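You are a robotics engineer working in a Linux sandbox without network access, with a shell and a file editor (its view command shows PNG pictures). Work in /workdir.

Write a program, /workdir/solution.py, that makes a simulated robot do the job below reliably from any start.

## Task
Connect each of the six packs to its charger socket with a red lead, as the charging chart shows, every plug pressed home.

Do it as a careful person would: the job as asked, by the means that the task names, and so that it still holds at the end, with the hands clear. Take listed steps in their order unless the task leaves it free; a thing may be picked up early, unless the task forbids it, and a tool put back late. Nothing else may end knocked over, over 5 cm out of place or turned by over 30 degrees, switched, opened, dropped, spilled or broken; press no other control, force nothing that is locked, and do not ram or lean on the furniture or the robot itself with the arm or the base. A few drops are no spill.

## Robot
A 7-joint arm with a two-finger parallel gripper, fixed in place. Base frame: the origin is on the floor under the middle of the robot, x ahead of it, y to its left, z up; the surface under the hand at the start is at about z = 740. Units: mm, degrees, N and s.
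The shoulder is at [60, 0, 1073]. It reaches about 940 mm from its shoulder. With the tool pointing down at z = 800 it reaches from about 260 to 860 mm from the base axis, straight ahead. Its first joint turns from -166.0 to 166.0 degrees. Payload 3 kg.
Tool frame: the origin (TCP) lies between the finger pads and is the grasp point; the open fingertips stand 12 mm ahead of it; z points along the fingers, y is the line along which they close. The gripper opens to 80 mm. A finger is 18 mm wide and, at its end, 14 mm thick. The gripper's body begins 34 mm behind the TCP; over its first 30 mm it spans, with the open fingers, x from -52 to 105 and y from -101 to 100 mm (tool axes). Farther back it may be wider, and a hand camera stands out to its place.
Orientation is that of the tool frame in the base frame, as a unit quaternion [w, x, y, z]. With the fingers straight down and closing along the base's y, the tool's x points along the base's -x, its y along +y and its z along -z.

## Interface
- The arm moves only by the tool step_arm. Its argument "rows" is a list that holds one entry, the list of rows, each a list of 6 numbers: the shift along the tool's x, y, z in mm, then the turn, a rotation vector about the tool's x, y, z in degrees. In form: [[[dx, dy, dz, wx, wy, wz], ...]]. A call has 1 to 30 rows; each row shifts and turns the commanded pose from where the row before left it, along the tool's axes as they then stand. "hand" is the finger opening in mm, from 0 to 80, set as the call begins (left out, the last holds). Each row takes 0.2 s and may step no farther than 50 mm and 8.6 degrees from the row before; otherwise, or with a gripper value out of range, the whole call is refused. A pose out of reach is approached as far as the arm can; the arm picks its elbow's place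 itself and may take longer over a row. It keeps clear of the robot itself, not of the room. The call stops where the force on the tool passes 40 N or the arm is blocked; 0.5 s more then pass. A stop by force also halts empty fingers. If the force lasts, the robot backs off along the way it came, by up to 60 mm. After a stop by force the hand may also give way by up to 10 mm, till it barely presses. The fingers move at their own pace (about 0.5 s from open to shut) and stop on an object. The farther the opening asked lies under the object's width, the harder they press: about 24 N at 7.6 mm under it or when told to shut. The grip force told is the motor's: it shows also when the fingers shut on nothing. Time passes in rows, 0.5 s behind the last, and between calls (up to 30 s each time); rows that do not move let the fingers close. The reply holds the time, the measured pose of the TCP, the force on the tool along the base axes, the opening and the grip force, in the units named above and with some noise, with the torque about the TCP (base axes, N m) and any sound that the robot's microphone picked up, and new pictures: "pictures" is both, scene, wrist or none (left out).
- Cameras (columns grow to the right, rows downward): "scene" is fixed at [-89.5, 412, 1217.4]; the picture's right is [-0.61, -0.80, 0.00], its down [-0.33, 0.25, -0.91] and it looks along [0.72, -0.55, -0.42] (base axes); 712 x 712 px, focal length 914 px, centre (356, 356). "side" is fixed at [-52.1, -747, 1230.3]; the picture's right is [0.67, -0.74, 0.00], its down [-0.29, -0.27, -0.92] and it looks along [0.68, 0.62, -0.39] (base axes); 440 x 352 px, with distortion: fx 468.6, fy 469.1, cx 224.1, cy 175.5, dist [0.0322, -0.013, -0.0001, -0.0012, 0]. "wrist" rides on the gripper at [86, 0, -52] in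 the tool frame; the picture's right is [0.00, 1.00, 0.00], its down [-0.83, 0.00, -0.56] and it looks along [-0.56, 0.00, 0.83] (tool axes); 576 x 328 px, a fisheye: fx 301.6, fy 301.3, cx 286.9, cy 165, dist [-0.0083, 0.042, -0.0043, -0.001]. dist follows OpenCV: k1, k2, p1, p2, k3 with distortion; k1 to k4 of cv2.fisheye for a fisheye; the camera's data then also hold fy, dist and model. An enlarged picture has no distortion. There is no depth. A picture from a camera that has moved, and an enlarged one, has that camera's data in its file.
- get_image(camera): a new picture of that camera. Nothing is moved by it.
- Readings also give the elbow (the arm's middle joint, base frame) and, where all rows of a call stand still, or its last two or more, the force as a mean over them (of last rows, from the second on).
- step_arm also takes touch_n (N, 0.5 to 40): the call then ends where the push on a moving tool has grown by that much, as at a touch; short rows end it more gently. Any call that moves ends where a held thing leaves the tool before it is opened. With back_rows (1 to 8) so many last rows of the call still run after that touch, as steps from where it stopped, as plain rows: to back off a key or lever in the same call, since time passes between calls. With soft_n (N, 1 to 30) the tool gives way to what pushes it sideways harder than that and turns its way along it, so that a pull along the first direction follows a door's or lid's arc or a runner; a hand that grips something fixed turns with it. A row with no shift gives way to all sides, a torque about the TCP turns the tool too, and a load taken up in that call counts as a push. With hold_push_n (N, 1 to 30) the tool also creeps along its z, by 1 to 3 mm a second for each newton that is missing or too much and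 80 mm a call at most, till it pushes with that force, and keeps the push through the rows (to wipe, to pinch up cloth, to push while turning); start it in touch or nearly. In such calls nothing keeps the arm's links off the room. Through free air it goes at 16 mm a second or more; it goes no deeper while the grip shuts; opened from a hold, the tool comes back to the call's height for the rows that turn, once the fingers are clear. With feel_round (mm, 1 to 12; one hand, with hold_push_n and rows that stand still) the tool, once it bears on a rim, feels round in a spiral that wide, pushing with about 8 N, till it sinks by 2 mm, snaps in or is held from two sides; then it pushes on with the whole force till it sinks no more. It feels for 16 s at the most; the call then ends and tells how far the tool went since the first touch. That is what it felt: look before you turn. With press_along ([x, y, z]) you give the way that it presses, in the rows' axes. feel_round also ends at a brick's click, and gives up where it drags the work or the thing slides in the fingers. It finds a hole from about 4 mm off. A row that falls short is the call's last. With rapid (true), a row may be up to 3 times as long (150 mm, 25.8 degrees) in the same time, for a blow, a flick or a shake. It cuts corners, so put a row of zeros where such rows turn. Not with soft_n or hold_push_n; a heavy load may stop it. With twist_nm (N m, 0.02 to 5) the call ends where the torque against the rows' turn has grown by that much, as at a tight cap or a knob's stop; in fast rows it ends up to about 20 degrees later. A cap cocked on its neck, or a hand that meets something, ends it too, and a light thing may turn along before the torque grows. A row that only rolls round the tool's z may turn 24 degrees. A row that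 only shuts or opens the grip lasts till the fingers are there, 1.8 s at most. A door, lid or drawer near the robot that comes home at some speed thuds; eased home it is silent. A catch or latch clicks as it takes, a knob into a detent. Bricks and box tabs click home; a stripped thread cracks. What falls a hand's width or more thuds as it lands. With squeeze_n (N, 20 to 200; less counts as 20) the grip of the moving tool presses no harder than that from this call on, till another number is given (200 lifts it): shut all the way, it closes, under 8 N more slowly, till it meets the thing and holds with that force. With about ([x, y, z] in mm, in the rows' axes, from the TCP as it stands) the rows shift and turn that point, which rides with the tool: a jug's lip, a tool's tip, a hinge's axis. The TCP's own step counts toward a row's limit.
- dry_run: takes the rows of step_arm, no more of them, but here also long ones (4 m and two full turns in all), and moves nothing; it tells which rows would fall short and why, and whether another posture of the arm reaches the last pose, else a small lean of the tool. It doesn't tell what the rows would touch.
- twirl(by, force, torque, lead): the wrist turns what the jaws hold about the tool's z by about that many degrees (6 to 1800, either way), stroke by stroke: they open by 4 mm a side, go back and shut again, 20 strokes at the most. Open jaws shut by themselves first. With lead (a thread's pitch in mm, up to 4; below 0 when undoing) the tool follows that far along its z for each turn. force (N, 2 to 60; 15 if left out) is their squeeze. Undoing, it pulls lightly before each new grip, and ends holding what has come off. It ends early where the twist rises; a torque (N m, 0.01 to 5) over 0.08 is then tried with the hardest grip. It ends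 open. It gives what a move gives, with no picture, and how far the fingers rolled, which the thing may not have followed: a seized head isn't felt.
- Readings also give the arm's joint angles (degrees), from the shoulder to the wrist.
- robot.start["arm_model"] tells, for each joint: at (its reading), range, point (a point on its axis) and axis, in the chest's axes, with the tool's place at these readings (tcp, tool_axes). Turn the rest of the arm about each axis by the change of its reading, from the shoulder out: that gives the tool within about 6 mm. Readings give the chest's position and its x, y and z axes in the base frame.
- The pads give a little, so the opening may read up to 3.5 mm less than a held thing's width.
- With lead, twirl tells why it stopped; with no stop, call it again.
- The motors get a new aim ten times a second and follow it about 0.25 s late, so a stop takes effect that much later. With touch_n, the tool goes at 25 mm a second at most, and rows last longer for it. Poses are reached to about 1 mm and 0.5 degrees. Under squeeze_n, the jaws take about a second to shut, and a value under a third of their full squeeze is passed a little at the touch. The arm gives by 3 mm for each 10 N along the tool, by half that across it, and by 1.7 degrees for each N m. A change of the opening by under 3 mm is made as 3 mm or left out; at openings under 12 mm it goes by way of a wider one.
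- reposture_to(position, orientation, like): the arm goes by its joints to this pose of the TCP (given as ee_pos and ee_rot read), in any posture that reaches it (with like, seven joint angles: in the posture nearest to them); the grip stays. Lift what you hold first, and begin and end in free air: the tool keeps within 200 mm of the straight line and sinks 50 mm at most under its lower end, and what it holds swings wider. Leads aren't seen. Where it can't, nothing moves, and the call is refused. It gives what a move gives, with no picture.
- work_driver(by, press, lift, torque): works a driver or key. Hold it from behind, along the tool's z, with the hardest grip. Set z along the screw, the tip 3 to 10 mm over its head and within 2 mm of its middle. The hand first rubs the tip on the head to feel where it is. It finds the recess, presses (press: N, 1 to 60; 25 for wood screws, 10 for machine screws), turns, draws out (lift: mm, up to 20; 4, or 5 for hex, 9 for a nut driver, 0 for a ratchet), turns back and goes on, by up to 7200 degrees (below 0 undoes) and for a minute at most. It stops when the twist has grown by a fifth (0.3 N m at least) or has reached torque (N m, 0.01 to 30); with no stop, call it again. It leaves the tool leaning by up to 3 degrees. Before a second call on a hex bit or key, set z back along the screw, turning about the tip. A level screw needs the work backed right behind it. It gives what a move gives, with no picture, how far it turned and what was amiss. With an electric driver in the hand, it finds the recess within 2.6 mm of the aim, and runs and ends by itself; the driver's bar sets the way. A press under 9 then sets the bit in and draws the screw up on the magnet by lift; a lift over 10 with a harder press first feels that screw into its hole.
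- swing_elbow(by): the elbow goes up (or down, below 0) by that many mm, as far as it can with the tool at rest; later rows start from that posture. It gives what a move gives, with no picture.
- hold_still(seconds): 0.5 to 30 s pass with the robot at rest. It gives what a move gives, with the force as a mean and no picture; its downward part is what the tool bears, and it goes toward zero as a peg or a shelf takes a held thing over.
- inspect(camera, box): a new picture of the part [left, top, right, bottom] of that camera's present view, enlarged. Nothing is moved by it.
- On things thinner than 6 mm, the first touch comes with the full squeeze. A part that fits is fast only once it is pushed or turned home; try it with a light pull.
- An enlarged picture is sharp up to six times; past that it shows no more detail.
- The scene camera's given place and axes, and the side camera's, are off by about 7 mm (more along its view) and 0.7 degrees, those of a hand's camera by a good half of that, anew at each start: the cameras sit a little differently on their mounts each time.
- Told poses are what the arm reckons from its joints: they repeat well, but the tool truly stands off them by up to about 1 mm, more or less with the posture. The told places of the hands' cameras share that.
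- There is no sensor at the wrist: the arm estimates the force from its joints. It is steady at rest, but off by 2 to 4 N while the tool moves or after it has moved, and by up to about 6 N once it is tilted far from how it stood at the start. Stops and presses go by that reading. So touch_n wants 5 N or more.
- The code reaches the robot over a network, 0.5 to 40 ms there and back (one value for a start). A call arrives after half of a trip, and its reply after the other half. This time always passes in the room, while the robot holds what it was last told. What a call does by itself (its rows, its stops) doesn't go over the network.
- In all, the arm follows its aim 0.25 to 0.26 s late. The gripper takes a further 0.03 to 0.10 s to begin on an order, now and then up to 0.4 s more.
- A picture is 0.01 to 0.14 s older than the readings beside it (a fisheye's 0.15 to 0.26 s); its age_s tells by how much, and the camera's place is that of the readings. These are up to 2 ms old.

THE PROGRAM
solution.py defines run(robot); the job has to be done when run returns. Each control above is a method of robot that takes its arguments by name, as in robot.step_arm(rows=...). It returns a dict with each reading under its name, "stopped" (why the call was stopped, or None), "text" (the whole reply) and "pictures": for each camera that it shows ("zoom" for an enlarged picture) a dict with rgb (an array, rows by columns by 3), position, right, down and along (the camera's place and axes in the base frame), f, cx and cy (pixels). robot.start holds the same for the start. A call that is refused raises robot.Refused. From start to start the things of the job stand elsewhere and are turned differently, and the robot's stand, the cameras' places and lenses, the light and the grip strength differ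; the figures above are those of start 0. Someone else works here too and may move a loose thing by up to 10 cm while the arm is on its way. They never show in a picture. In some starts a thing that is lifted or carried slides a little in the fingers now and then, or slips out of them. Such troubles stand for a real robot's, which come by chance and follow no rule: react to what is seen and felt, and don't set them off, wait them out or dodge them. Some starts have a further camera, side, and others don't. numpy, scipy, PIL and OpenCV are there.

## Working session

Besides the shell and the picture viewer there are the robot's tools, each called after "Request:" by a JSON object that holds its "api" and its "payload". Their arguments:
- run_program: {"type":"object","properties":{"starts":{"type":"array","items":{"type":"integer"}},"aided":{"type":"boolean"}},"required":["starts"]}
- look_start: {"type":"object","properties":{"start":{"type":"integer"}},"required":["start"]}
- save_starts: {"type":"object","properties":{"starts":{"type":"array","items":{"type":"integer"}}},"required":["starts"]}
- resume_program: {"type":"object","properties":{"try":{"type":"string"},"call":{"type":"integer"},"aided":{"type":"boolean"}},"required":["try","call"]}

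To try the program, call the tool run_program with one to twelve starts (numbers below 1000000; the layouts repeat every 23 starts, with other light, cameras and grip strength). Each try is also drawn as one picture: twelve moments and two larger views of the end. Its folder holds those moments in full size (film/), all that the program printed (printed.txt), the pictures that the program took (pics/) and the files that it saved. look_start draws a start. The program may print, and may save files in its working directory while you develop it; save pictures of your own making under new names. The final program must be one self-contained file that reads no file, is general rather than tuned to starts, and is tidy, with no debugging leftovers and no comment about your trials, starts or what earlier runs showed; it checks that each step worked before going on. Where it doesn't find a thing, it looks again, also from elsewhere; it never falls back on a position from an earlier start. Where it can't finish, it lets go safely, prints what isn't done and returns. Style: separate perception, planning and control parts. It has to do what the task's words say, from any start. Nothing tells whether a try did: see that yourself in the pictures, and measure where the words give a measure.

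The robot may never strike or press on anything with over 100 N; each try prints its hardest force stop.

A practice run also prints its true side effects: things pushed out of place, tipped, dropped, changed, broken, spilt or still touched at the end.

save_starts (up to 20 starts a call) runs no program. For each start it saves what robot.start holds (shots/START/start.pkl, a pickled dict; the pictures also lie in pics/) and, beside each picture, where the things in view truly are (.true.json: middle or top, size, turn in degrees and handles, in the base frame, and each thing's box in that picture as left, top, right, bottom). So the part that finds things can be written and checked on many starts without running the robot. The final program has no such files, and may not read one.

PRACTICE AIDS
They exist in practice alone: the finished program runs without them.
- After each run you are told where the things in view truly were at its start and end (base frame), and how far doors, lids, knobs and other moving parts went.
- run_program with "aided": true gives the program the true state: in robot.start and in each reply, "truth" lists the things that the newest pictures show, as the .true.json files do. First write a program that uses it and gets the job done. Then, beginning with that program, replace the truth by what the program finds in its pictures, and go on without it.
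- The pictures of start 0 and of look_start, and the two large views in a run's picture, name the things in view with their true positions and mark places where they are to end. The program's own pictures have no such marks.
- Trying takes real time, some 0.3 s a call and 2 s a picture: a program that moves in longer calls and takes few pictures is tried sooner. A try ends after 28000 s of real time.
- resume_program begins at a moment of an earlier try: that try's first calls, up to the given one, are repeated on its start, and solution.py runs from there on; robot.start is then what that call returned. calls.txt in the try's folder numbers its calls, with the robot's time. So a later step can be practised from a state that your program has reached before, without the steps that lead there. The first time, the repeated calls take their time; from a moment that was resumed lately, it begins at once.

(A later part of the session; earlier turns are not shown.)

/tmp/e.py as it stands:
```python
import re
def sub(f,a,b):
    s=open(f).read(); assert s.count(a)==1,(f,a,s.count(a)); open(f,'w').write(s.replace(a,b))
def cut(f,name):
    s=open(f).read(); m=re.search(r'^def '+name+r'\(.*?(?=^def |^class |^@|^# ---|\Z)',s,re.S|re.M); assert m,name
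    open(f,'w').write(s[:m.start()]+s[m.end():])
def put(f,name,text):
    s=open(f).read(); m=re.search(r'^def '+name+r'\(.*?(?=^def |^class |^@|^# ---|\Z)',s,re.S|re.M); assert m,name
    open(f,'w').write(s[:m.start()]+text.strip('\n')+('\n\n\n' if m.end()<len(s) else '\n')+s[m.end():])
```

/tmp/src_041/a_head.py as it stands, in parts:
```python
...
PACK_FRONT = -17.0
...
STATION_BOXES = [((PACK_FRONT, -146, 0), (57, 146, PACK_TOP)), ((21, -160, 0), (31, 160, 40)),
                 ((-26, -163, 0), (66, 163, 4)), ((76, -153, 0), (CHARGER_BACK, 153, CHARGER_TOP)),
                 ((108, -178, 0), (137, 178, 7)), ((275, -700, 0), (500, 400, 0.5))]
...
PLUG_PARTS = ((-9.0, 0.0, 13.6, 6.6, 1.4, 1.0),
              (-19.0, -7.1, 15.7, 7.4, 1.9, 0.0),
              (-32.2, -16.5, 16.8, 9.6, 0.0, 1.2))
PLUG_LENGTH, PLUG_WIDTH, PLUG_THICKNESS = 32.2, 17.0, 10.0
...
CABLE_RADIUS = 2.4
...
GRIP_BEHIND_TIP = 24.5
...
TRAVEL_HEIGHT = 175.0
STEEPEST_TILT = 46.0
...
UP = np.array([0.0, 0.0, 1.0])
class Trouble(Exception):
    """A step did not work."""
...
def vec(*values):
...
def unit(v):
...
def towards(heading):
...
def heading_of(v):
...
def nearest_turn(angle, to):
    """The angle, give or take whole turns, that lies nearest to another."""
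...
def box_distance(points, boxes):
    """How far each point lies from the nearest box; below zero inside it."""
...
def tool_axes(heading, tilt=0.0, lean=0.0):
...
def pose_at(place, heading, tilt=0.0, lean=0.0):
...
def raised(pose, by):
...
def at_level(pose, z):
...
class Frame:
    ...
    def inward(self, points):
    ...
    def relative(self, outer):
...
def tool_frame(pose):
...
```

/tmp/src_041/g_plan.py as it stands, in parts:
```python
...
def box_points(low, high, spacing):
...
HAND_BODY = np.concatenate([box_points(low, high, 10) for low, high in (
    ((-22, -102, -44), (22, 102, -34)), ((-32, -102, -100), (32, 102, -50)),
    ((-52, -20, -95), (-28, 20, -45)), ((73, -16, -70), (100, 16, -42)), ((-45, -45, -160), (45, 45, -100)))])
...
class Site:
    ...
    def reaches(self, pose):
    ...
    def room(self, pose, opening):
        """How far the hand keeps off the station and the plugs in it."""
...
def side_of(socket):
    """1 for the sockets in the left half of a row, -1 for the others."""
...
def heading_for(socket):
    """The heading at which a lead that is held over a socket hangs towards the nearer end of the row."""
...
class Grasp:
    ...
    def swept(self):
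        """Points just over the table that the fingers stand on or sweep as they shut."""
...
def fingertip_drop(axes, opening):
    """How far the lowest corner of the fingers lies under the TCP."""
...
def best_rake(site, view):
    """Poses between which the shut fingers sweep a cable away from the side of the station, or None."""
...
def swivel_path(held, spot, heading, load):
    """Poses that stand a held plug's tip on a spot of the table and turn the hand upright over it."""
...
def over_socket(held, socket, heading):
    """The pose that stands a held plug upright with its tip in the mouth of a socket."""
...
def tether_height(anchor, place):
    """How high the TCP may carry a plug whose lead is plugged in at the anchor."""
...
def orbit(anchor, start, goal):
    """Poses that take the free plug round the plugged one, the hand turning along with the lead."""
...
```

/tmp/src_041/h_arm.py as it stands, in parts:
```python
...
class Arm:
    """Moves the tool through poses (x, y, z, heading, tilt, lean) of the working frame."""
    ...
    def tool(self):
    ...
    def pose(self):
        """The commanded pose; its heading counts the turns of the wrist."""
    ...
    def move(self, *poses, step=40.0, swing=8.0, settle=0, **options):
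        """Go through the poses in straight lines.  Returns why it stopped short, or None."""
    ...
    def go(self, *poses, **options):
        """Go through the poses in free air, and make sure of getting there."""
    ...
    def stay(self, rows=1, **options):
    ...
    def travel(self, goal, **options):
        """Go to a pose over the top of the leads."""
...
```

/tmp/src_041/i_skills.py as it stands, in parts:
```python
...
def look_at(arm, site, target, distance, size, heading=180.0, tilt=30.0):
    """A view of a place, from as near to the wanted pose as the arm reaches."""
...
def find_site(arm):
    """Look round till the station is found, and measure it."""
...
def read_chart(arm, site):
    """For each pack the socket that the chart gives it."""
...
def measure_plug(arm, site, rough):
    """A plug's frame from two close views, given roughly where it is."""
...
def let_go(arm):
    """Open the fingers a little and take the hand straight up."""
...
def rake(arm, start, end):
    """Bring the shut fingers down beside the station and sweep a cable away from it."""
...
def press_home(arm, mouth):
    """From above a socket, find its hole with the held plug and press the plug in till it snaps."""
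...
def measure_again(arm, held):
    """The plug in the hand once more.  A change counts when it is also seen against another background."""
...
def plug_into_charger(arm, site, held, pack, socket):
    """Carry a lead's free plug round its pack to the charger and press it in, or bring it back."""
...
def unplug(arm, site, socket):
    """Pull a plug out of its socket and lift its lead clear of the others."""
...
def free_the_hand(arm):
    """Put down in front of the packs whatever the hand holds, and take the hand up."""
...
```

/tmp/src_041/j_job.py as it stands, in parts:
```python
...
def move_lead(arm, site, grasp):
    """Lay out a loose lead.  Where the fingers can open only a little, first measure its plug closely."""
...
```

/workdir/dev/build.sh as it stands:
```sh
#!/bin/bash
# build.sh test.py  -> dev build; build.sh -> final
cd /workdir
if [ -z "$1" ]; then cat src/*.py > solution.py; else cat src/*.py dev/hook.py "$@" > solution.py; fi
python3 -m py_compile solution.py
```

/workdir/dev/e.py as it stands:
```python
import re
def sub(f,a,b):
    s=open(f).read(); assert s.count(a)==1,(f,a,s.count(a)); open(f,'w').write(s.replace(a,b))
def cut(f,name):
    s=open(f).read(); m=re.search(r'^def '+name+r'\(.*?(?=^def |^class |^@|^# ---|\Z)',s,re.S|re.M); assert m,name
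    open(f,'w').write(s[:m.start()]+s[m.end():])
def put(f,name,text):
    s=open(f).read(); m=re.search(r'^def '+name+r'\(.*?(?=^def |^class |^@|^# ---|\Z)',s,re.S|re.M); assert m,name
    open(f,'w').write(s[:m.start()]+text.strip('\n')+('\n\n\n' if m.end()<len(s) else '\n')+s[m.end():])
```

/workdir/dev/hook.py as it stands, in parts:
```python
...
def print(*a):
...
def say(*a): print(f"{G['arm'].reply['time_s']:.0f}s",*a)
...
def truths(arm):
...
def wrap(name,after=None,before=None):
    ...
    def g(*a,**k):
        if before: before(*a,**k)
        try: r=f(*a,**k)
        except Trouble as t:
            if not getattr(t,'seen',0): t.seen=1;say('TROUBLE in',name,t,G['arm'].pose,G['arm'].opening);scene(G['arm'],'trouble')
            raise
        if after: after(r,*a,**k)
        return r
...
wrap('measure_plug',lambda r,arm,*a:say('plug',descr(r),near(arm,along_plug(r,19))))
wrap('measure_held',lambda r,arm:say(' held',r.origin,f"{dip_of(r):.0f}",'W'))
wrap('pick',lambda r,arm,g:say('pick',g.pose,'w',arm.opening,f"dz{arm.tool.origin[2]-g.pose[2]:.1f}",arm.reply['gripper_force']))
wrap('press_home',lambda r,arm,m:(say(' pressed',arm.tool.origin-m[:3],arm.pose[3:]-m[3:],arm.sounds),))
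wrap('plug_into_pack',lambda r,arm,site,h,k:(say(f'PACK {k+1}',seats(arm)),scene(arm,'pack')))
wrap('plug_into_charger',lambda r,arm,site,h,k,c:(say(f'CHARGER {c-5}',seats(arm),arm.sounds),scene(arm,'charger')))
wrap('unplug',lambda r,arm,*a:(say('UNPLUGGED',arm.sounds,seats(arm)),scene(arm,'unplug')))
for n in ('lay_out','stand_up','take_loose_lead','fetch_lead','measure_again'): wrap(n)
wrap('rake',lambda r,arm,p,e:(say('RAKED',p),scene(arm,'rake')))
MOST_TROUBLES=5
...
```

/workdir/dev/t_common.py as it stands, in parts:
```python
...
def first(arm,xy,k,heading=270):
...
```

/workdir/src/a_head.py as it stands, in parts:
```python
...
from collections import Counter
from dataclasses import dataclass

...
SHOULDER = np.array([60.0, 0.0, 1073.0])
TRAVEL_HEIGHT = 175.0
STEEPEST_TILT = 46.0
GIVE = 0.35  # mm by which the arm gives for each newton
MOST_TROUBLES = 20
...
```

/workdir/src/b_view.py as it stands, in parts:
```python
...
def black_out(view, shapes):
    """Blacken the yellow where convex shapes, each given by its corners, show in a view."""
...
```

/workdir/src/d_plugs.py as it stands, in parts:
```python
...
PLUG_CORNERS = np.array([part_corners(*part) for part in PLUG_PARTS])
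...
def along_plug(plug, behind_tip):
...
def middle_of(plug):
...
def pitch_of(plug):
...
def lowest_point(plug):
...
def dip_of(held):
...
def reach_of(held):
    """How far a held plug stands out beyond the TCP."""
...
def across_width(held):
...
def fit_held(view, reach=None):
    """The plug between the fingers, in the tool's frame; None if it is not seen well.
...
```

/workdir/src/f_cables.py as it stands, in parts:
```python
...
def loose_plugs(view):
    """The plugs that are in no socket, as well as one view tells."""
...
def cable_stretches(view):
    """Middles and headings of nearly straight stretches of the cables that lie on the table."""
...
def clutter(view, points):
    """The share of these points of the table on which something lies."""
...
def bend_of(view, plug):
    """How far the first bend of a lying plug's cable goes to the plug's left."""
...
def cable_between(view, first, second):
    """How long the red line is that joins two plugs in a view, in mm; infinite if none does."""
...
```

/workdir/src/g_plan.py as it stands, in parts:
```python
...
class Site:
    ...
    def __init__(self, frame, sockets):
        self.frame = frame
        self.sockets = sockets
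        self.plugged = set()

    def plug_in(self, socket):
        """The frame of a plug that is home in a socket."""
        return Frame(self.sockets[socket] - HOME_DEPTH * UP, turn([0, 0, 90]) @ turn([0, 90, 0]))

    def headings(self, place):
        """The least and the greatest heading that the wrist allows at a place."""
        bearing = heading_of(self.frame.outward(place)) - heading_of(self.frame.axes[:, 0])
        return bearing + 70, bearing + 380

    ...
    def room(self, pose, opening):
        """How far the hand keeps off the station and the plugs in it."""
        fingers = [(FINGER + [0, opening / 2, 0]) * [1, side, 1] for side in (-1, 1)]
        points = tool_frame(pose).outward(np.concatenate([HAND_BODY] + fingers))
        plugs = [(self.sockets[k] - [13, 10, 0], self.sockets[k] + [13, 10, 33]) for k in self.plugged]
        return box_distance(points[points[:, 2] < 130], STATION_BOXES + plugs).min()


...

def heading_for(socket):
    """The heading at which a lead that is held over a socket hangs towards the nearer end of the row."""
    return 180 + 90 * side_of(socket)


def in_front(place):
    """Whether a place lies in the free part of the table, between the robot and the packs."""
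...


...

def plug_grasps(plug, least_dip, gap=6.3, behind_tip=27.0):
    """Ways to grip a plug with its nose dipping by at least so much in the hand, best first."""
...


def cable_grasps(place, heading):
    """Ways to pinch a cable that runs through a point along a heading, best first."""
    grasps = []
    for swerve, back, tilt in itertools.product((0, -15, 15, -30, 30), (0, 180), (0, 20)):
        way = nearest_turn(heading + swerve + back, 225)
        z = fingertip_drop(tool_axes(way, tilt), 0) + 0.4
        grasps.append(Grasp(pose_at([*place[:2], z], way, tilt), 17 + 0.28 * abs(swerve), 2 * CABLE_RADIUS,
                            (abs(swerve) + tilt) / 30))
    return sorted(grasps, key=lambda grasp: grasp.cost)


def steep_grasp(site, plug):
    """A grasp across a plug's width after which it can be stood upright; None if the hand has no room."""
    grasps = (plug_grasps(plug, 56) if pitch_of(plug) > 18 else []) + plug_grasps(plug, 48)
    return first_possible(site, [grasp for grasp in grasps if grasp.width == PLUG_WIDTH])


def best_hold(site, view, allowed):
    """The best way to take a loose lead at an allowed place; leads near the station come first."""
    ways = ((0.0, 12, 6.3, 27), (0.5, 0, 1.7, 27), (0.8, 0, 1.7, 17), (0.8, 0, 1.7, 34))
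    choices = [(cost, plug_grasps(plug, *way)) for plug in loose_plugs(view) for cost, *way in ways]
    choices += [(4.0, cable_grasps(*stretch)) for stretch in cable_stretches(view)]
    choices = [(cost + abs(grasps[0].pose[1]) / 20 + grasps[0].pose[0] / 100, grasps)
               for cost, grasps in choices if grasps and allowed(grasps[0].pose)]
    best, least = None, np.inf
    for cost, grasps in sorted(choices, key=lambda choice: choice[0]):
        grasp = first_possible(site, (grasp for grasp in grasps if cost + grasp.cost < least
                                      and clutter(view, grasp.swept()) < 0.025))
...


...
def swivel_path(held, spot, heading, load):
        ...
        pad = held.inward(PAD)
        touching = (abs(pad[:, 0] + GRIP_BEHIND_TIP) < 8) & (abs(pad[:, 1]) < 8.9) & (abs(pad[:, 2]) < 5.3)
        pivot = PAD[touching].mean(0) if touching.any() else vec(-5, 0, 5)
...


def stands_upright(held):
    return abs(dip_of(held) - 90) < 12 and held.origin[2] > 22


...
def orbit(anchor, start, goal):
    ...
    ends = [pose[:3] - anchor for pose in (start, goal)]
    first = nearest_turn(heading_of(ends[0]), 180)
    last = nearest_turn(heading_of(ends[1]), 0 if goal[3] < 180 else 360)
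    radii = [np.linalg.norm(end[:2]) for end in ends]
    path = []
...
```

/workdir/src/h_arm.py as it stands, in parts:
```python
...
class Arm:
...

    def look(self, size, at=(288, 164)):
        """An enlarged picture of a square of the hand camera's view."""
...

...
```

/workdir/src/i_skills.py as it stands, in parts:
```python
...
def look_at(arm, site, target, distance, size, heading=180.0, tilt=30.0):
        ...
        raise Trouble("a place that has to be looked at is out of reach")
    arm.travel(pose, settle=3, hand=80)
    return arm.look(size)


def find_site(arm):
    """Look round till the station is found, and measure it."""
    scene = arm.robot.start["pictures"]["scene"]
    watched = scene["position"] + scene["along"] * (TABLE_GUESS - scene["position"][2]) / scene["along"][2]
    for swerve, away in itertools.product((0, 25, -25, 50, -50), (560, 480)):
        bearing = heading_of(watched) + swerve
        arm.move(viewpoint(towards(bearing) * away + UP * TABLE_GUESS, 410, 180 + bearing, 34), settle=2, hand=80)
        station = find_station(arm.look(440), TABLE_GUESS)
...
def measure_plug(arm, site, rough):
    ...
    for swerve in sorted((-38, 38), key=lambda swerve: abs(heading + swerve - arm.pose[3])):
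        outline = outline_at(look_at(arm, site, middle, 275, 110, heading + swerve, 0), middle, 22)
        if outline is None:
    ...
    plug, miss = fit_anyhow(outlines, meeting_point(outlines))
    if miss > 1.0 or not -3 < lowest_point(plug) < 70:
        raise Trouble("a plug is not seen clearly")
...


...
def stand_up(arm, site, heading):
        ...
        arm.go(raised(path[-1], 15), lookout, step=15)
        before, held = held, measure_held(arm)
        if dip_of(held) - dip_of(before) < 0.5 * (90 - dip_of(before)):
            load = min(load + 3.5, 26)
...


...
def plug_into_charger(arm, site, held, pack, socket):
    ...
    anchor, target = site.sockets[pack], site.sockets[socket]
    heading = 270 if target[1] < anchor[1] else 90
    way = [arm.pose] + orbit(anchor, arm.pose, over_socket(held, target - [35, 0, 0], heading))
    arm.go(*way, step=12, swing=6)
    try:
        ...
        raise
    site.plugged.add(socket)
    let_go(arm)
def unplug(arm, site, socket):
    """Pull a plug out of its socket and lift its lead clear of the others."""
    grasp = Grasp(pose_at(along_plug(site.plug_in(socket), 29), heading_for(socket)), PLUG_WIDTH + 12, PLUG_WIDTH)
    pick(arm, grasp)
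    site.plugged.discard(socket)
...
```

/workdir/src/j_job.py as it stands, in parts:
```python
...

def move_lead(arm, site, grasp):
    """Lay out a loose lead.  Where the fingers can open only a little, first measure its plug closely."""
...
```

```bash
cd /workdir; cat > /tmp/ed.py <<'E'
exec(open('/workdir/dev/e.py').read())
A,B,D,F,Gp,H,I,J=[f'/workdir/src/{n}.py' for n in 'a_head b_view d_plugs f_cables g_plan h_arm i_skills j_job'.split()]
sub(A,'TRAVEL_HEIGHT = 175.0\n','TRAVEL_HEIGHT = 175.0\nLAY_OUT_X = -135.0\n')
# ---- planning
sub(Gp,'''        self.plugged = set()

''','''        self.plugged = set()
        self.tried = []

''')
sub(Gp,'''    def headings(self, place):''','''    def yellow_parts(self):
        """The corners of boxes round the sockets' frames and the plugs in them."""
        frames = [place + box_points((-14, -9, 0), (14, 9, 1), 99) for place in self.sockets]
        return frames + [self.sockets[k] + box_points((-11, -7.5, 0), (11, 7.5, 26), 99) for k in self.plugged]

    def doubt(self, pose):
        """How often a pose like this one has been tried since the last plug went in."""
        return sum(np.exp(-np.sum(((pose - tried) / [20, 20, 20, 25, 40, 25]) ** 2)) for tried in self.tried)

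    def headings(self, place):''')
sub(Gp,'''        """How far the hand keeps off the station and the plugs in it."""''','''        """How far the hand keeps off the station and the plugs in it, and its body off the table."""''')
sub(Gp,'''        return box_distance(points[points[:, 2] < 130], STATION_BOXES + plugs).min()''','''        return min(box_distance(points, STATION_BOXES + plugs).min(), points[:len(HAND_BODY), 2].min() - 3)''')
cut(Gp,'heading_for')
sub(Gp,'''def in_front(place):''','''def heading_for(bend):
    """The heading at which a lead with this first bend falls in front of the packs once it is plugged in."""
    return 270 if bend > 0 else 90


def next_pack(heading, packs):
    """The pack for a lead held at this heading: from the middle outwards, so that its free end falls on no plug."""
    return next(pack for pack in ((2, 1, 0, 5, 4, 3) if heading > 180 else (3, 4, 5, 0, 1, 2)) if pack in packs)


def lies_ready(plug, heading):
    """Whether a plug lies in front of the packs, pointing the way that the hand will face."""
    return in_front(plug.origin) and plug.origin[0] < -70 and plug.axes[:, 0] @ towards(heading) > 0.75


def in_front(place):''')
put(Gp,'plug_grasps','''
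def plug_grasps(plug, least_dip, gap=6.3, behind_tip=27.0, outward=None):
    """Ways to grip a plug with its nose dipping by at least so much in the hand.

    The hand faces outward, by default the way the nose points, so that the cable leaves it at the back."""
    nose, spot = plug.axes[:, 0], along_plug(plug, behind_tip)
    outward = heading_of(nose) if outward is None else outward
    grasps = []
    for swerve, lean in itertools.product(range(-48, 49, 6), (0, -12, 12, -22, 22)):
        heading = nearest_turn(outward + swerve, 225)
        pitch = np.degrees(np.arctan2(-nose[2], nose @ towards(heading)))
        tilt = np.clip(np.clip(pitch, least_dip, 65) - pitch, -25, STEEPEST_TILT)
        axes = tool_axes(heading, tilt, lean)
        for face, width, most_askew in ((1, PLUG_WIDTH, 18), (2, PLUG_THICKNESS, 30)):
            askew = np.degrees(np.arccos(min(1, abs(axes[:, 1] @ plug.axes[:, face]))))
            if askew > most_askew or pitch + tilt < least_dip - 8:
                continue
            opening = np.ptp(plug.outward(PLUG_CORNERS[1:]) @ axes[:, 1]) + 2 * (gap + PLUG_PARTS[2][5])
            place = spot - axes @ ([-5, 0, 7.5] if least_dip > 30 else [1, 0, 4])
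            lift = max(0, fingertip_drop(axes, opening) + 0.4 - place[2])
            place = place + lift * (UP + 0.25 * towards(heading) - axes[2, 1] * axes[:, 1] * [1, 1, 0])
            if (spot - place) @ axes[:, 2] < 11 + abs(lean) / 4:
                cost = askew / most_askew + abs(swerve) / 60 + (lean / 24) ** 2 + lift / 20 + 0.3 * (face - 1)
                grasps.append(Grasp(pose_at(place, heading, tilt, lean), opening, width, cost, plug))
    return grasps
''')
put(Gp,'cable_grasps','''
def cable_grasps(place, heading):
    """Ways to pinch a cable that runs through a point along a heading."""
    grasps = []
    for swerve, back, tilt in itertools.product((0, -15, 15, -30, 30), (0, 180), (0, 20)):
        way = nearest_turn(heading + swerve + back, 225)
        z = fingertip_drop(tool_axes(way, tilt), 0) + 0.4
        grasps.append(Grasp(pose_at([*place[:2], z], way, tilt), 17 + 0.28 * abs(swerve), 2 * CABLE_RADIUS,
                            (abs(swerve) + tilt) / 30))
    return grasps


def dearer(grasps, by):
    return [replace(grasp, cost=grasp.cost + by) for grasp in grasps]


def steep_grasps(plug, outward=None):
    """Ways to grip a plug after which it can be stood upright in the fingers."""
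    ways = [(0.6, 48, 6.3), (1.6, 48, 2.5)] + ([(0.0, 56, 6.3)] if pitch_of(plug) > 18 else [])
    return [grasp for cost, *way in ways for grasp in dearer(plug_grasps(plug, *way, outward=outward), cost)]


def carrying_grasps(plug):
    """Ways to grip a plug just to carry its lead."""
    ways = ((0.0, 12, 6.3, 27), (0.5, 0, 1.7, 27), (0.8, 0, 1.7, 17), (0.8, 0, 1.7, 34))
    return [grasp for cost, *way in ways for grasp in dearer(plug_grasps(plug, *way), cost)]
''')
cut(Gp,'steep_grasp')
put(Gp,'best_hold','''
def best_grasp(site, grasps, view=None):
    """The best of these grasps that the arm reaches, with room for the hand and, in a view, for the fingers."""
    for grasp in sorted(grasps, key=lambda grasp: grasp.cost + 2.5 * site.doubt(grasp.pose)):
        if (site.reaches(grasp.pose) and site.reaches(raised(grasp.pose, 120))
                and (view is None or clutter(view, grasp.swept()) < 0.025)
                and site.room(grasp.pose, grasp.opening) > 1.5):
            return grasp
    return None


def best_hold(site, view, plugs, allowed):
    """The best way to take a loose lead at an allowed place; leads near the station come first."""
    choices = [carrying_grasps(plug) for plug in plugs]
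    choices += [dearer(cable_grasps(*stretch), 4.0) for stretch in cable_stretches(view)]
    return best_grasp(site, [replace(grasp, cost=grasp.cost + max(abs(grasp.pose[1]), 170) / 20 + grasp.pose[0] / 100)
                             for grasps in choices for grasp in grasps if allowed(grasp.pose)], view)


def best_end(site, view, plugs):
    """The plug of a laid-out lead to begin with, and the heading for it; None if no lead is laid out."""
    def worth(plug, bend):
        off_line = np.hypot(plug.origin[0] - LAY_OUT_X, max(abs(plug.origin[1]) - 130, 0))
        tries = sum(np.linalg.norm(pose[:3] - middle_of(plug)) < 25 for pose in site.tried)
        return abs(bend) + 12 * lies_ready(plug, heading_for(bend)) - off_line / 4 - 6 * tries

    ends = [(plug, bend_of(view, plug)) for plug in plugs if in_front(plug.origin) and plug.origin[0] < -70]
    return max(((plug, heading_for(bend), worth(plug, bend)) for plug, bend in ends),
               key=lambda end: end[2], default=(None, None))[:2]
''')
cut(Gp,'first_possible')
sub(A,'from dataclasses import dataclass','from dataclasses import dataclass, replace')
sub(Gp,'''        touching = (abs(pad[:, 0] + GRIP_BEHIND_TIP) < 8) & (abs(pad[:, 1]) < 8.9) & (abs(pad[:, 2]) < 5.3)''','''        touching = (abs(pad + [GRIP_BEHIND_TIP, 0, 0]) < [8, 8.9, 5.3]).all(1)''')
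sub(Gp,'''    first = nearest_turn(heading_of(ends[0]), 180)
    last = nearest_turn(heading_of(ends[1]), 0 if goal[3] < 180 else 360)
''','''    first, last = (nearest_turn(heading_of(end), pose[3]) for end, pose in zip(ends, (start, goal)))
''')
sub(Gp,'''def stands_upright(held):''','''def swivel_spot(site, place, heading):
    """A free spot of the table, near a place, at which the hand has room to swivel a plug."""
    spot = vec(np.clip(place[0], -160, -110), np.clip(place[1], -150, 150), 0)
    if any(site.room(pose_at((*spot[:2], 40), heading, tilt), PLUG_WIDTH) < 12 for tilt in (-30, 0)):
        spot[0] = min(spot[0], LAY_OUT_X)
    return spot


def stands_upright(held):''')

# ---- arm
sub(H,'''    def look(self, size''','''    def unwind(self):
        """In free air, bring the elbow back into the arm's plane if it has wandered off sideways."""
        joints = self.reply["joint angles"]
        if abs(joints[2]) > 25:
            bearing = heading_of(self.reply["ee_pos"])
            wrist = 180 + bearing - self.pose[3] - heading_of(self.frame.axes[:, 0])
            like = [bearing, -15.0, 0.0, joints[3], 0.0, 55.0, float(wrist)]
            try:
                self.reply = self.robot.reposture_to(position=self.reply["ee_pos"], orientation=self.reply["ee_rot"], like=like)
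            except self.robot.Refused:
                return
            self.aim = self.tool

    def look(self, size''')

# ---- skills
sub(I,'''    arm.travel(pose, settle=3, hand=80)
    return arm.look(size)
''','''    arm.travel(pose, settle=3, hand=80)
    view = arm.look(size)
    black_out(view, site.yellow_parts())
    return view


def rest(arm):
    """Take the empty hand up in front of the packs, with the arm in its plain posture."""
    arm.move(at_level(arm.pose, max(arm.pose[2], TRAVEL_HEIGHT)), pose_at((-85, 0.5 * arm.pose[1], 310), 180, 25))
    arm.unwind()
''')
sub(I,'heading + swerve, 0), middle, 22)','heading + swerve, 0), middle, 26)')
sub(I,'not -3 < lowest_point(plug) < 70','not -3 < lowest_point(plug) < 130')
put(I,'measure_held','''
def measure_held(arm, reach):
    """The plug in the hand, in the tool's frame, given about how far it reaches beyond the TCP."""
    for _ in range(2):
        arm.stay(2)
        if arm.opening < PLUG_THICKNESS - 3.5:
            raise Trouble("the plug has slipped out of the fingers")
        held = fit_held(arm.look(138, at=(287, 259)), reach if arm.opening < PLUG_WIDTH - 4 else None)
        if held is not None:
            return held
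        arm.go(arm.pose + vec(-20, 0, 10, 0, 0, 0))
    raise Trouble("the plug in the hand is not seen clearly")
''')
put(I,'pick','''
def pick(arm, site, grasp):
    """Lower the open fingers round a thing and shut them on it."""
    site.tried.append(grasp.pose)
    back = pose_at(UP - min(np.tan(np.radians(grasp.pose[4])), 0) * towards(grasp.pose[3]), 0)
    arm.travel(grasp.pose + 60 * back, hand=grasp.opening)
    arm.go(grasp.pose + 14 * back, step=15)
    arm.move(grasp.pose, step=4, touch_n=7)
    if arm.tool.origin[2] > grasp.pose[2] + 4:
        raise Trouble("the fingers came down on something")
    arm.stay(4, hand=0)
    if not grasp.width - 3.5 < arm.opening < grasp.width + 3:
        raise Trouble("the fingers did not shut on what they were meant to")
''')
put(I,'lay_out','''
def lay_out(arm, heading):
    """Take the held lead to the free part of the table and lay it down along the packs, trailing behind the hand."""
    here = arm.pose
    way = np.sign(towards(heading)[1])
    by_plug = arm.opening > PLUG_THICKNESS - 3
    heading = heading if by_plug else here[3]
    arm.go(at_level(here, max(here[2], 90)), pose_at((LAY_OUT_X, here[1], max(here[2], 190)), here[3]),
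           pose_at((LAY_OUT_X, here[1] * 0.7, 270), heading), pose_at((LAY_OUT_X, -120 * way, 270), heading),
           step=22, settle=2)
    set_down(arm, pose_at((LAY_OUT_X, (110 if by_plug else 80) * way, 0), heading, *here[4:]))


def set_down(arm, pose):
    """Put what the hand holds on the table, at the place and with the angles of a pose."""
    down = at_level(pose, fingertip_drop(tool_frame(pose).axes, arm.opening) + 1)
    arm.go(at_level(down, 42), step=18)
    arm.move(down, step=4, touch_n=7)
    let_go(arm)
''')
put(I,'stand_up','''
def stand_up(arm, reach, spot, heading):
    """Swivel the plug in the hand upright in the fingers, with its tip on a spot of the table."""
    lookout = pose_at((*spot[:2], 60), heading, 15)
    arm.go(at_level(arm.pose, max(arm.pose[2], 50)), lookout, step=15, swing=5)
    held, load = measure_held(arm, reach), 12.0
    for attempt in range(7):
        if (dip_of(held) > 85 and attempt > 0) or held.origin[2] < 20:
            break
        path = swivel_path(held, spot, heading, load)
        arm.go(raised(path[0], 14), step=15)
        arm.move(*path, step=3, swing=5, settle=1)
        reach = arm.tool.origin[2]
        arm.go(raised(path[-1], 15), lookout, step=15)
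        before, held = held, measure_held(arm, reach)
        if dip_of(held) - dip_of(before) < 0.5 * (90 - dip_of(before)):
            load = min(load + 3.5, 26)
    if not stands_upright(held):
        raise Trouble("the plug would not stand upright in the fingers")
    return held
''')
sub(I,'before, held = held, measure_held(arm)\n        if abs(dip_of(held) - dip_of(before)) < 4','before, held = held, measure_held(arm, reach_of(held))\n        if abs(dip_of(held) - dip_of(before)) < 4')
put(I,'plug_into_pack','''
def plug_into_pack(arm, site, held, pack, heading):
    """Let the lead hang, trail it up to a pack from the front and press the held plug in."""
    socket, behind = site.sockets[pack], -towards(heading)[1]
    arm.go(at_level(arm.pose, 120), pose_at((-155, socket[1] - 20 * behind, 250), heading), step=25, settle=2)
    arm.go(pose_at((-60, socket[1] - 10 * behind, 90), heading), step=15)
    press_home(arm, over_socket(measure_again(arm, held), socket, heading))
    site.note_plugged(pack)
    let_go(arm)
''')
sub(I,'''    heading = 270 if target[1] < anchor[1] else 90
    way = [arm.pose] + orbit(anchor, arm.pose, over_socket(held, target - [35, 0, 0], heading))
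''','''    behind = 1 if target[1] < anchor[1] else -1
    heading = 180 + 90 * behind if across_width(held) else 360
    lookout = target + ([-35, 0, 0] if across_width(held) else [-25, 25 * behind, 0])
    way = [arm.pose] + orbit(anchor, arm.pose, over_socket(held, lookout, heading))
''')
sub(I,'site.plugged.add(socket)','site.note_plugged(socket)')
sub(Gp,'''    def plug_in(self, socket):''','''    def note_plugged(self, socket):
        self.plugged.add(socket)
        self.tried.clear()

    def plug_in(self, socket):''')
sub(I,'heading_for(socket)), PLUG_WIDTH + 12, PLUG_WIDTH)\n    pick(arm, grasp)','180 + 90 * side_of(socket)), PLUG_WIDTH + 12, PLUG_WIDTH)\n    pick(arm, site, grasp)')

s=open(J).read()
open(J,'w').write(s[:s.index('def move_lead')]+'''def move_lead(arm, site, view, grasp, heading=270):
    """Lay out a loose lead, by about this grasp.  A plug is first measured closely."""
    if grasp.plug is not None:
        site.tried.append(grasp.pose)
        plug = measure_plug(arm, site, grasp.plug)
        site.tried.pop()
        rough, grasp = grasp, best_grasp(site, carrying_grasps(plug), view)
        if grasp is None:
            site.tried.append(rough.pose)
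            return
    pick(arm, site, grasp)
    lay_out(arm, heading)


def fetch_lead(arm, site):
    """Bring a loose lead from beside the station to the free part of the table, or a step nearer to it."""
    side = 1 if sum(side_of(pack) for pack in site.plugged if pack < 6) <= 0 else -1
    for x, y in ((50, 260), (50, -260), (-110, 320), (-110, -320), (170, 200), (170, -200), (60, 400), (60, -400)):
        view = look_at(arm, site, vec(x, y * side, 0), 370, 328)
        grasp = best_hold(site, view, loose_plugs(view), lambda place: True)
        if grasp is not None:
            return move_lead(arm, site, view, grasp)
        sweep = best_rake(site, view)
        if sweep is not None:
            return rake(arm, *sweep)
    raise Trouble("no loose lead is found")


def take_loose_lead(arm, site):
    """Grip a lead by a plug that points the way the hand will face at the pack.  Returns the grasp and that heading."""
    for _ in range(6):
        rest(arm)
        view = look_at(arm, site, vec(-110, 0, 0), 370, 440)
        plugs = loose_plugs(view)
        plug, heading = best_end(site, view, plugs)
        if plug is not None and lies_ready(plug, heading):
            grasps = steep_grasps(measure_plug(arm, site, plug))
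            grasp = best_grasp(site, [grasp for grasp in grasps if grasp.width == PLUG_WIDTH])
            if grasp is not None:
                pick(arm, site, grasp)
                return grasp, heading
        grasp = plug and best_grasp(site, carrying_grasps(plug), view) or best_hold(site, view, plugs, in_front)
        if grasp is None:
            fetch_lead(arm, site)
        else:
            move_lead(arm, site, view, grasp, heading or 270)
    raise Trouble("no lead could be laid out")


def find_free_end(arm, site, pack):
    """The free plug of the lead that is plugged into a pack."""
    anchor, side = site.sockets[pack], side_of(pack)
    for x, y, heading in ((-70, 50, 0), (-70, 80, -40), (-70, -50, 0), (50, 80, 0), (50, -40, 0), (-50, -30, 40)):
        view = look_at(arm, site, vec(x, anchor[1] + side * y, 20), 340, 328, 180 + side * heading, 20)
        plugs = [plug for plug in loose_plugs(view) if np.linalg.norm(plug.origin - anchor) < 250]
        odds = [cable_between(view, site.plug_in(pack), plug) - 3 * pitch_of(plug) for plug in plugs]
        if np.isfinite(odds).any():
            return measure_plug(arm, site, plugs[int(np.argmin(odds))])
    raise Trouble("the free end of a lead is not to be seen")


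def gripped_reach(arm, grasp):
    return reach_of(arm.tool.relative(grasp.plug))


def begin_lead(arm, site, packs):
    """Plug a loose lead into one of these packs."""
    grasp, heading = take_loose_lead(arm, site)
    held = stand_up(arm, gripped_reach(arm, grasp), swivel_spot(site, grasp.pose, heading), heading)
    plug_into_pack(arm, site, held, next_pack(heading, packs), heading)


def finish_lead(arm, site, pack, socket):
    """Plug a lead's free end into the charger or, where it can't be gripped for that, draw it to the front."""
    rest(arm)
    anchor, plug = site.sockets[pack], find_free_end(arm, site, pack)
    outward = heading_of(plug.axes[:, 0] + 0.5 * unit(plug.origin - anchor))
    steep = best_grasp(site, steep_grasps(plug, outward))
    grasp = steep or best_grasp(site, carrying_grasps(plug))
    if grasp is None:
        raise Trouble("the hand has no room at the free end of a lead")
    pick(arm, site, grasp)
    reach, heading = gripped_reach(arm, grasp), grasp.pose[3]
    spot = swivel_spot(site, grasp.pose, heading)
    if grasp.pose[0] > PACK_FRONT:
        heading = 135 if heading < 180 else 225
        spot = swivel_spot(site, anchor + 155 * towards(heading), heading)
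        arm.go(at_level(arm.pose, tether_height(anchor, arm.pose)), *orbit(anchor, arm.pose, pose_at(spot, heading)),
               step=12, swing=6)
    if steep is None:
        arm.go(at_level(arm.pose, max(arm.pose[2], 50)), step=12)
        set_down(arm, pose_at(spot, heading, *grasp.pose[4:]))
    else:
        plug_into_charger(arm, site, stand_up(arm, reach, spot, heading), pack, socket)


def connect_all(arm, site, chart):
    """Join the packs to their sockets.  A lead that can't be finished is taken out and begun anew."""
    attempts = Counter()
    troubles = 0
    while troubles < MOST_TROUBLES:
        halves = [(pack, socket) for pack, socket in enumerate(chart) if (pack in site.plugged) != (socket in site.plugged)]
        packs = [pack for pack in range(6) if pack not in site.plugged and attempts[pack] < 14]
        try:
            if halves:
                pack, socket = halves[0]
                attempts[pack] += 1
                if socket in site.plugged or attempts[pack] % 7 == 0:
                    unplug(arm, site, pack if pack in site.plugged else socket)
                    lay_out(arm, 270)
                else:
                    finish_lead(arm, site, pack, socket)
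            elif packs:
                begin_lead(arm, site, packs)
            else:
                return
        except Trouble as trouble:
            print(f"Not yet: {trouble}.")
            troubles += 1
            free_the_hand(arm)


def run(robot):
    arm = Arm(robot)
    site = find_site(arm)
    connect_all(arm, site, read_chart(arm, site))
''')
K='/workdir/dev/hook.py'
sub(K,"""wrap('measure_held',lambda r,arm:say(' held',r.origin,f"{dip_of(r):.0f}",'W'))""","""def _held(r,arm,reach):
    tr=''
    if not across_width(r) or G.get('tr'): tr=' '.join(f"TRUE{arm.tool.inward(p)-along_plug(r,19)}t{t}" for p,y,t in truths(arm) if np.linalg.norm(p-arm.tool.origin)<30)
    say(' held',r.origin,tr,f"felt{reach-reach_of(r):.1f}",f"{dip_of(r):.0f}",'W' if across_width(r) else 'T')
wrap('measure_held',_held)""")
sub(K,"lambda r,arm,g:say('pick'","lambda r,arm,s,g:say('pick'")
sub(K,"lambda r,arm,site,h,k:(say(f'PACK","lambda r,arm,site,h,k,hd:(say(f'PACK")
sub(K,"t,G['arm'].pose,G['arm'].opening)","t,G['arm'].pose,G['arm'].opening,G['arm'].reply['joint angles'] if 'short' in str(t) else '')")
sub(K,"'measure_again'): wrap(n)","'measure_again','finish_lead','begin_lead'): wrap(n)")
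E
python3 /tmp/ed.py; dev/build.sh dev/none.py; python3 dev/front.py 041_start3:65,235,262 041_start16:78,108,138,168,345 041_start9:652,762 041_start14:975,1108; awk '$2>1036 && $2<1050' runs/041_start14/calls.txt; head -1 runs/041_start14/dbg.txt
```

```text
041_start3 65  | [-136.   94.] h89 p-0 b-35 | [-136. -121.] h-91 p-0 b-17
041_start3 232  | [-157.  102.] h99 p-0 b41 | [-133. -119.] h-90 p-0 b-26 | [ -17. -206.] h172 p-0 b-14
041_start3 262  | [-203.  161.] h105 p-0 b-42 | [-122.  -50.] h-64 p-0 b24
041_start16 74  | [-145.  109.] h99 p-0 b46 | [-132. -109.] h-91 p16 b-4 | [-67. 297.] h-178 p-0 b28 | [-15. 239.] h-180 p-0 b29
041_start16 104  | [-107.  180.] h86 p-0 b45 | [-105.  -26.] h-86 p-0 b-2 | [-67. 297.] h-179 p-0 b28 | [-14. 239.] h-180 p-0 b29
041_start16 136  | [-140.   93.] h96 p-0 b46 | [-135. -125.] h-90 p-0 b-3 | [-66. 298.] h-175 p-0 b32 | [-14. 240.] h-177 p-0 b31
041_start16 164  | [-107.  -44.] h-89 p22 b4 | [-105.  173.] h97 p-0 b47 | [-67. 297.] h-178 p-0 b28
041_start16 347  | [-189.   60.] h103 p23 b-1 | [-139. -119.] h-91 p35 b20 | [-66. 298.] h-177 p-0 b30 | [-14. 240.] h-180 p-0 b29
041_start9 651  | [-220.  129.] h158 p-0 b16
041_start9 763  | [-210.  156.] h101 p-0 b-37 | [-86. -38.] h-40 p-0 b17
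041_start14 978  | [-137. -110.] h-90 p-0 b4 | [-126.  109.] h82 p-0 b-46
041_start14 1110  | [-110. -286.] h-92 p-0 b2 | [ -96. -122.] h102 p-0 b2
636 1037.1 s step_arm
637 1038.2 s step_arm
638 1039.7 s step_arm
639 1039.7 s get_image
640 1039.7 s inspect
641 1043.9 s step_arm
642 1043.9 s inspect
643 1046.1 s step_arm
644 1046.1 s inspect
645 1049.3 s step_arm
646 1049.3 s inspect
647 1049.8 s get_image
CAL= ([1.115, -3.482, -1.42, -0.107, 0.242, -0.128], [568.49, -193.95, 739.95], -0.111, [0.9957, 0.9873, 1.017]) [97.3 -0.  51. ]
```

```bash
cd /workdir; python3 - <<'E'
exec(open('/workdir/dev/e.py').read())
sub('src/g_plan.py',"        return abs(bend) + 12 * lies_ready(plug, heading_for(bend)) - off_line / 4 - 6 * tries","        ready = abs(bend) > 10 and lies_ready(plug, heading_for(bend))\n        return min(abs(bend), 22 + abs(bend) / 20) + 14 * ready - off_line / 6 - 6 * tries")
E
dev/build.sh dev/none.py
```

```text
(no output)
```

Request:
{"api": "run_program", "payload": {"starts": [3,9,14,16], "aided": true}}

```text
start 3: the program ran to its end; ended at 1202 s after 738 calls; force stops 0; side effects: none; picture: runs/045_start3/film.png
truly, at the start (base frame, mm): charging lead middle [692.0, 113.0, 743.0]; yellow plug middle [581.0, 140.0, 745.0], turned -120.0 degrees; charging lead middle [669.0, 202.0, 743.0]; yellow plug middle [772.0, 202.0, 745.0], turned -90.0 degrees; yellow plug middle [566.0, 202.0, 745.0], turned -90.0 degrees; charging lead middle [713.0, 289.0, 743.0]; yellow plug middle [815.0, 301.0, 745.0], turned -84.0 degrees; yellow plug middle [610.0, 278.0, 745.0], turned -84.0 degrees; charging lead middle [598.0, -237.0, 746.0]; yellow plug middle [696.0, -254.0, 745.0], turned -105.0 degrees; yellow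 plug middle [496.0, -201.0, 745.0], turned -105.0 degrees; charging lead middle [658.0, -258.0, 743.0]; yellow plug middle [761.0, -268.0, 745.0], turned -96.0 degrees; yellow plug middle [556.0, -248.0, 745.0], turned -96.0 degrees; charging lead middle [689.0, -319.0, 743.0]; yellow plug middle [792.0, -321.0, 745.0], turned -91.0 degrees
truly, at the end (base frame, mm): charging lead middle [631.0, -136.0, 816.0]; yellow plug middle [666.0, -168.0, 802.0], turned 0.0 degrees; yellow plug middle [569.0, -118.0, 784.0], turned -179.0 degrees; charging lead middle [631.0, -58.0, 829.0]; yellow plug middle [666.0, -117.0, 802.0], turned -179.0 degrees; yellow plug middle [569.0, -18.0, 784.0], turned 1.0 degrees; charging lead middle [613.0, 54.0, 833.0]; yellow plug middle [667.0, 82.0, 802.0], turned -1.0 degrees; yellow plug middle [569.0, 32.0, 784.0], turned -1.0 degrees; charging lead middle [632.0, -24.0, 827.0]; yellow plug middle [666.0, 31.0, 802.0], turned -1.0 degrees; yellow plug middle [569.0, -68.0, 784.0], turned 179.0 degrees; charging lead middle [628.0, -128.0, 836.0]; yellow plug middle [569.0, -168.0, 784.0], turned -1.0 degrees; yellow plug middle [667.0, -68.0, 802.0], turned 180.0 degrees; charging lead middle [617.0, 33.0, 841.0]
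136s Not yet: a plug is not seen clearly.
END  p2:-0.9/1 p3:-0.9/1 p4:-0.9/1 p5:-0.9/1 p6:-0.9/1 c1:-0.9/1 c2:-0.9/3 c4:-0.9/0 c5:-0.9/2 c6:-0.9/1

start 9: the program ran to its end; ended at 1213 s after 755 calls; force stops 1, the hardest at 40 N; side effects: none; picture: runs/045_start9/film.png
truly, at the start (base frame, mm): charging lead middle [748.0, 78.0, 743.0]; yellow plug middle [855.0, 43.0, 745.0], turned -105.0 degrees; yellow plug middle [656.0, 97.0, 745.0], turned -104.0 degrees; charging lead middle [646.0, 146.0, 743.0]; yellow plug middle [745.0, 176.0, 745.0], turned -74.0 degrees; yellow plug middle [548.0, 115.0, 745.0], turned -72.0 degrees; charging lead middle [812.0, 195.0, 743.0]; yellow plug middle [905.0, 153.0, 745.0], turned -115.0 degrees; yellow plug middle [717.0, 235.0, 745.0], turned -112.0 degrees; charging lead middle [780.0, -274.0, 744.0]; yellow plug middle [873.0, -239.0, 745.0], turned -83.0 degrees; yellow plug middle [669.0, -263.0, 745.0], turned -83.0 degrees; charging lead middle [748.0, -341.0, 743.0]; yellow plug middle [851.0, -341.0, 745.0], turned -90.0 degrees; yellow plug middle [645.0, -342.0, 745.0], turned -90.0 degrees; charging lead middle [745.0, -395.0, 743.0]
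truly, at the end (base frame, mm): charging lead middle [657.0, 5.0, 831.0]; yellow plug middle [717.0, 34.0, 802.0], turned 0.0 degrees; yellow plug middle [619.0, -18.0, 784.0], turned 0.0 degrees; charging lead middle [683.0, -109.0, 826.0]; yellow plug middle [717.0, -168.0, 802.0], turned -179.0 degrees; yellow plug middle [619.0, -68.0, 784.0], turned 2.0 degrees; charging lead middle [680.0, -6.0, 834.0]; yellow plug middle [716.0, -67.0, 802.0], turned -180.0 degrees; yellow plug middle [619.0, 32.0, 784.0], turned 0.0 degrees; charging lead middle [684.0, -175.0, 822.0]; yellow plug middle [619.0, -168.0, 784.0], turned 0.0 degrees; yellow plug middle [717.0, -218.0, 802.0], turned 1.0 degrees; charging lead middle [690.0, -78.0, 828.0]; yellow plug middle [619.0, -118.0, 784.0], turned 0.0 degrees; yellow plug middle [717.0, -19.0, 802.0], turned 180.0 degrees; charging lead middle [679.0, -177.0, 836.0]
END  p1:0.1/0 p2:0.1/1 p3:0.1/1 p4:0.1/2 p5:0.1/1 c1:0.1/6 c2:0.1/4 c3:0.1/3 c5:0.1/1 c6:0.1/1

start 14: the program ran to its end; ended at 1415 s after 858 calls; force stops 0; side effects: none; picture: runs/045_start14/film.png
truly, at the start (base frame, mm): charging lead middle [639.0, -8.0, 745.0]; yellow plug middle [742.0, -10.0, 745.0], turned -90.0 degrees; yellow plug middle [536.0, -9.0, 745.0], turned -90.0 degrees; charging lead middle [613.0, 50.0, 743.0]; yellow plug middle [718.0, 61.0, 745.0], turned -82.0 degrees; yellow plug middle [509.0, 38.0, 745.0], turned -81.0 degrees; charging lead middle [644.0, 137.0, 743.0]; yellow plug middle [747.0, 160.0, 745.0], turned -75.0 degrees; yellow plug middle [541.0, 115.0, 745.0], turned -76.0 degrees; charging lead middle [680.0, -357.0, 746.0]; yellow plug middle [565.0, -366.0, 745.0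], turned -75.0 degrees; charging lead middle [687.0, -390.0, 743.0]; yellow plug middle [784.0, -356.0, 745.0], turned -71.0 degrees; yellow plug middle [590.0, -424.0, 745.0], turned -71.0 degrees; charging lead middle [708.0, -482.0, 743.0]; yellow plug middle [804.0, -447.0, 745.0], turned -70.0 degrees
truly, at the end (base frame, mm): charging lead middle [632.0, -214.0, 824.0]; yellow plug middle [666.0, -269.0, 802.0], turned -179.0 degrees; yellow plug middle [569.0, -168.0, 784.0], turned 1.0 degrees; charging lead middle [616.0, -96.0, 832.0]; yellow plug middle [667.0, -68.0, 802.0], turned -1.0 degrees; yellow plug middle [569.0, -118.0, 784.0], turned -1.0 degrees; charging lead middle [610.0, -120.0, 841.0]; yellow plug middle [666.0, -168.0, 802.0], turned 0.0 degrees; yellow plug middle [569.0, -68.0, 784.0], turned 1.0 degrees; charging lead middle [622.0, -255.0, 822.0]; yellow plug middle [569.0, -318.0, 784.0], turned -1.0 degrees; yellow plug middle [667.0, -218.0, 802.0], turned 0.0 degrees; charging lead middle [635.0, -174.0, 824.0]; yellow plug middle [570.0, -218.0, 784.0], turned -1.0 degrees; yellow plug middle [666.0, -118.0, 802.0], turned 180.0 degrees; charging lead middle [629.0, -282.0, 835.0]
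915s Not yet: the plug has shifted in the fingers.
1044s Not yet: a plug would not go into its socket.
1196s Not yet: no loose lead is found.
END  p1:0.3/2 p2:0.3/1 p3:0.3/1 p4:0.3/2 p6:0.3/0 c1:0.3/1 c2:0.3/2 c3:0.3/1 c4:0.3/2 c5:0.3/2

start 16: the program ran to its end; ended at 540 s after 319 calls; force stops 0; side effects: none; picture: runs/045_start16/film.png
truly, at the start (base frame, mm): charging lead middle [326.0, 638.0, 746.0]; yellow plug middle [417.0, 664.0, 745.0], turned -62.0 degrees; yellow plug middle [236.0, 565.0, 745.0], turned -61.0 degrees; charging lead middle [259.0, 674.0, 743.0]; yellow plug middle [334.0, 745.0, 745.0], turned -46.0 degrees; yellow plug middle [184.0, 603.0, 745.0], turned -46.0 degrees; charging lead middle [178.0, 682.0, 743.0]; yellow plug middle [249.0, 756.0, 745.0], turned -44.0 degrees; yellow plug middle [107.0, 607.0, 745.0], turned -44.0 degrees; charging lead middle [605.0, 429.0, 753.0]; yellow plug middle [684.0, 504.0, 745.0], turned -43.0 degrees; yellow plug middle [543.0, 353.0, 745.0], turned -43.0 degrees; charging lead middle [600.0, 360.0, 743.0]; yellow plug middle [658.0, 443.0, 745.0], turned -37.0 degrees; yellow plug middle [534.0, 278.0, 745.0], turned -37.0 degrees; charging lead middle [643.0, 306.0, 743.0]
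truly, at the end (base frame, mm): charging lead middle [412.0, 465.0, 840.0]; yellow plug middle [344.0, 461.0, 784.0], turned -134.0 degrees; yellow plug middle [484.0, 458.0, 802.0], turned -136.0 degrees; charging lead middle [259.0, 674.0, 743.0]; yellow plug middle [334.0, 745.0, 745.0], turned -46.0 degrees; yellow plug middle [184.0, 603.0, 745.0], turned -46.0 degrees; charging lead middle [178.0, 682.0, 743.0]; yellow plug middle [249.0, 756.0, 745.0], turned -44.0 degrees; yellow plug middle [107.0, 607.0, 745.0], turned -44.0 degrees; charging lead middle [605.0, 429.0, 753.0]; yellow plug middle [684.0, 504.0, 745.0], turned -43.0 degrees; yellow plug middle [543.0, 353.0, 745.0], turned -43.0 degrees; charging lead middle [332.0, 256.0, 744.0]; yellow plug middle [273.0, 334.0, 746.0], turned 40.0 degrees; yellow plug middle [371.0, 156.0, 745.0], turned 18.0 degrees; charging lead middle [643.0, 306.0, 743.0]
258s Not yet: a place that has to be looked at is out of reach.
334s Not yet: the arm fell short.
404s Not yet: the arm fell short.
455s Not yet: the plug has slipped out of the fingers.
530s Not yet: the arm fell short.
END  p3:-0.6/1 c5:-0.5/0
```

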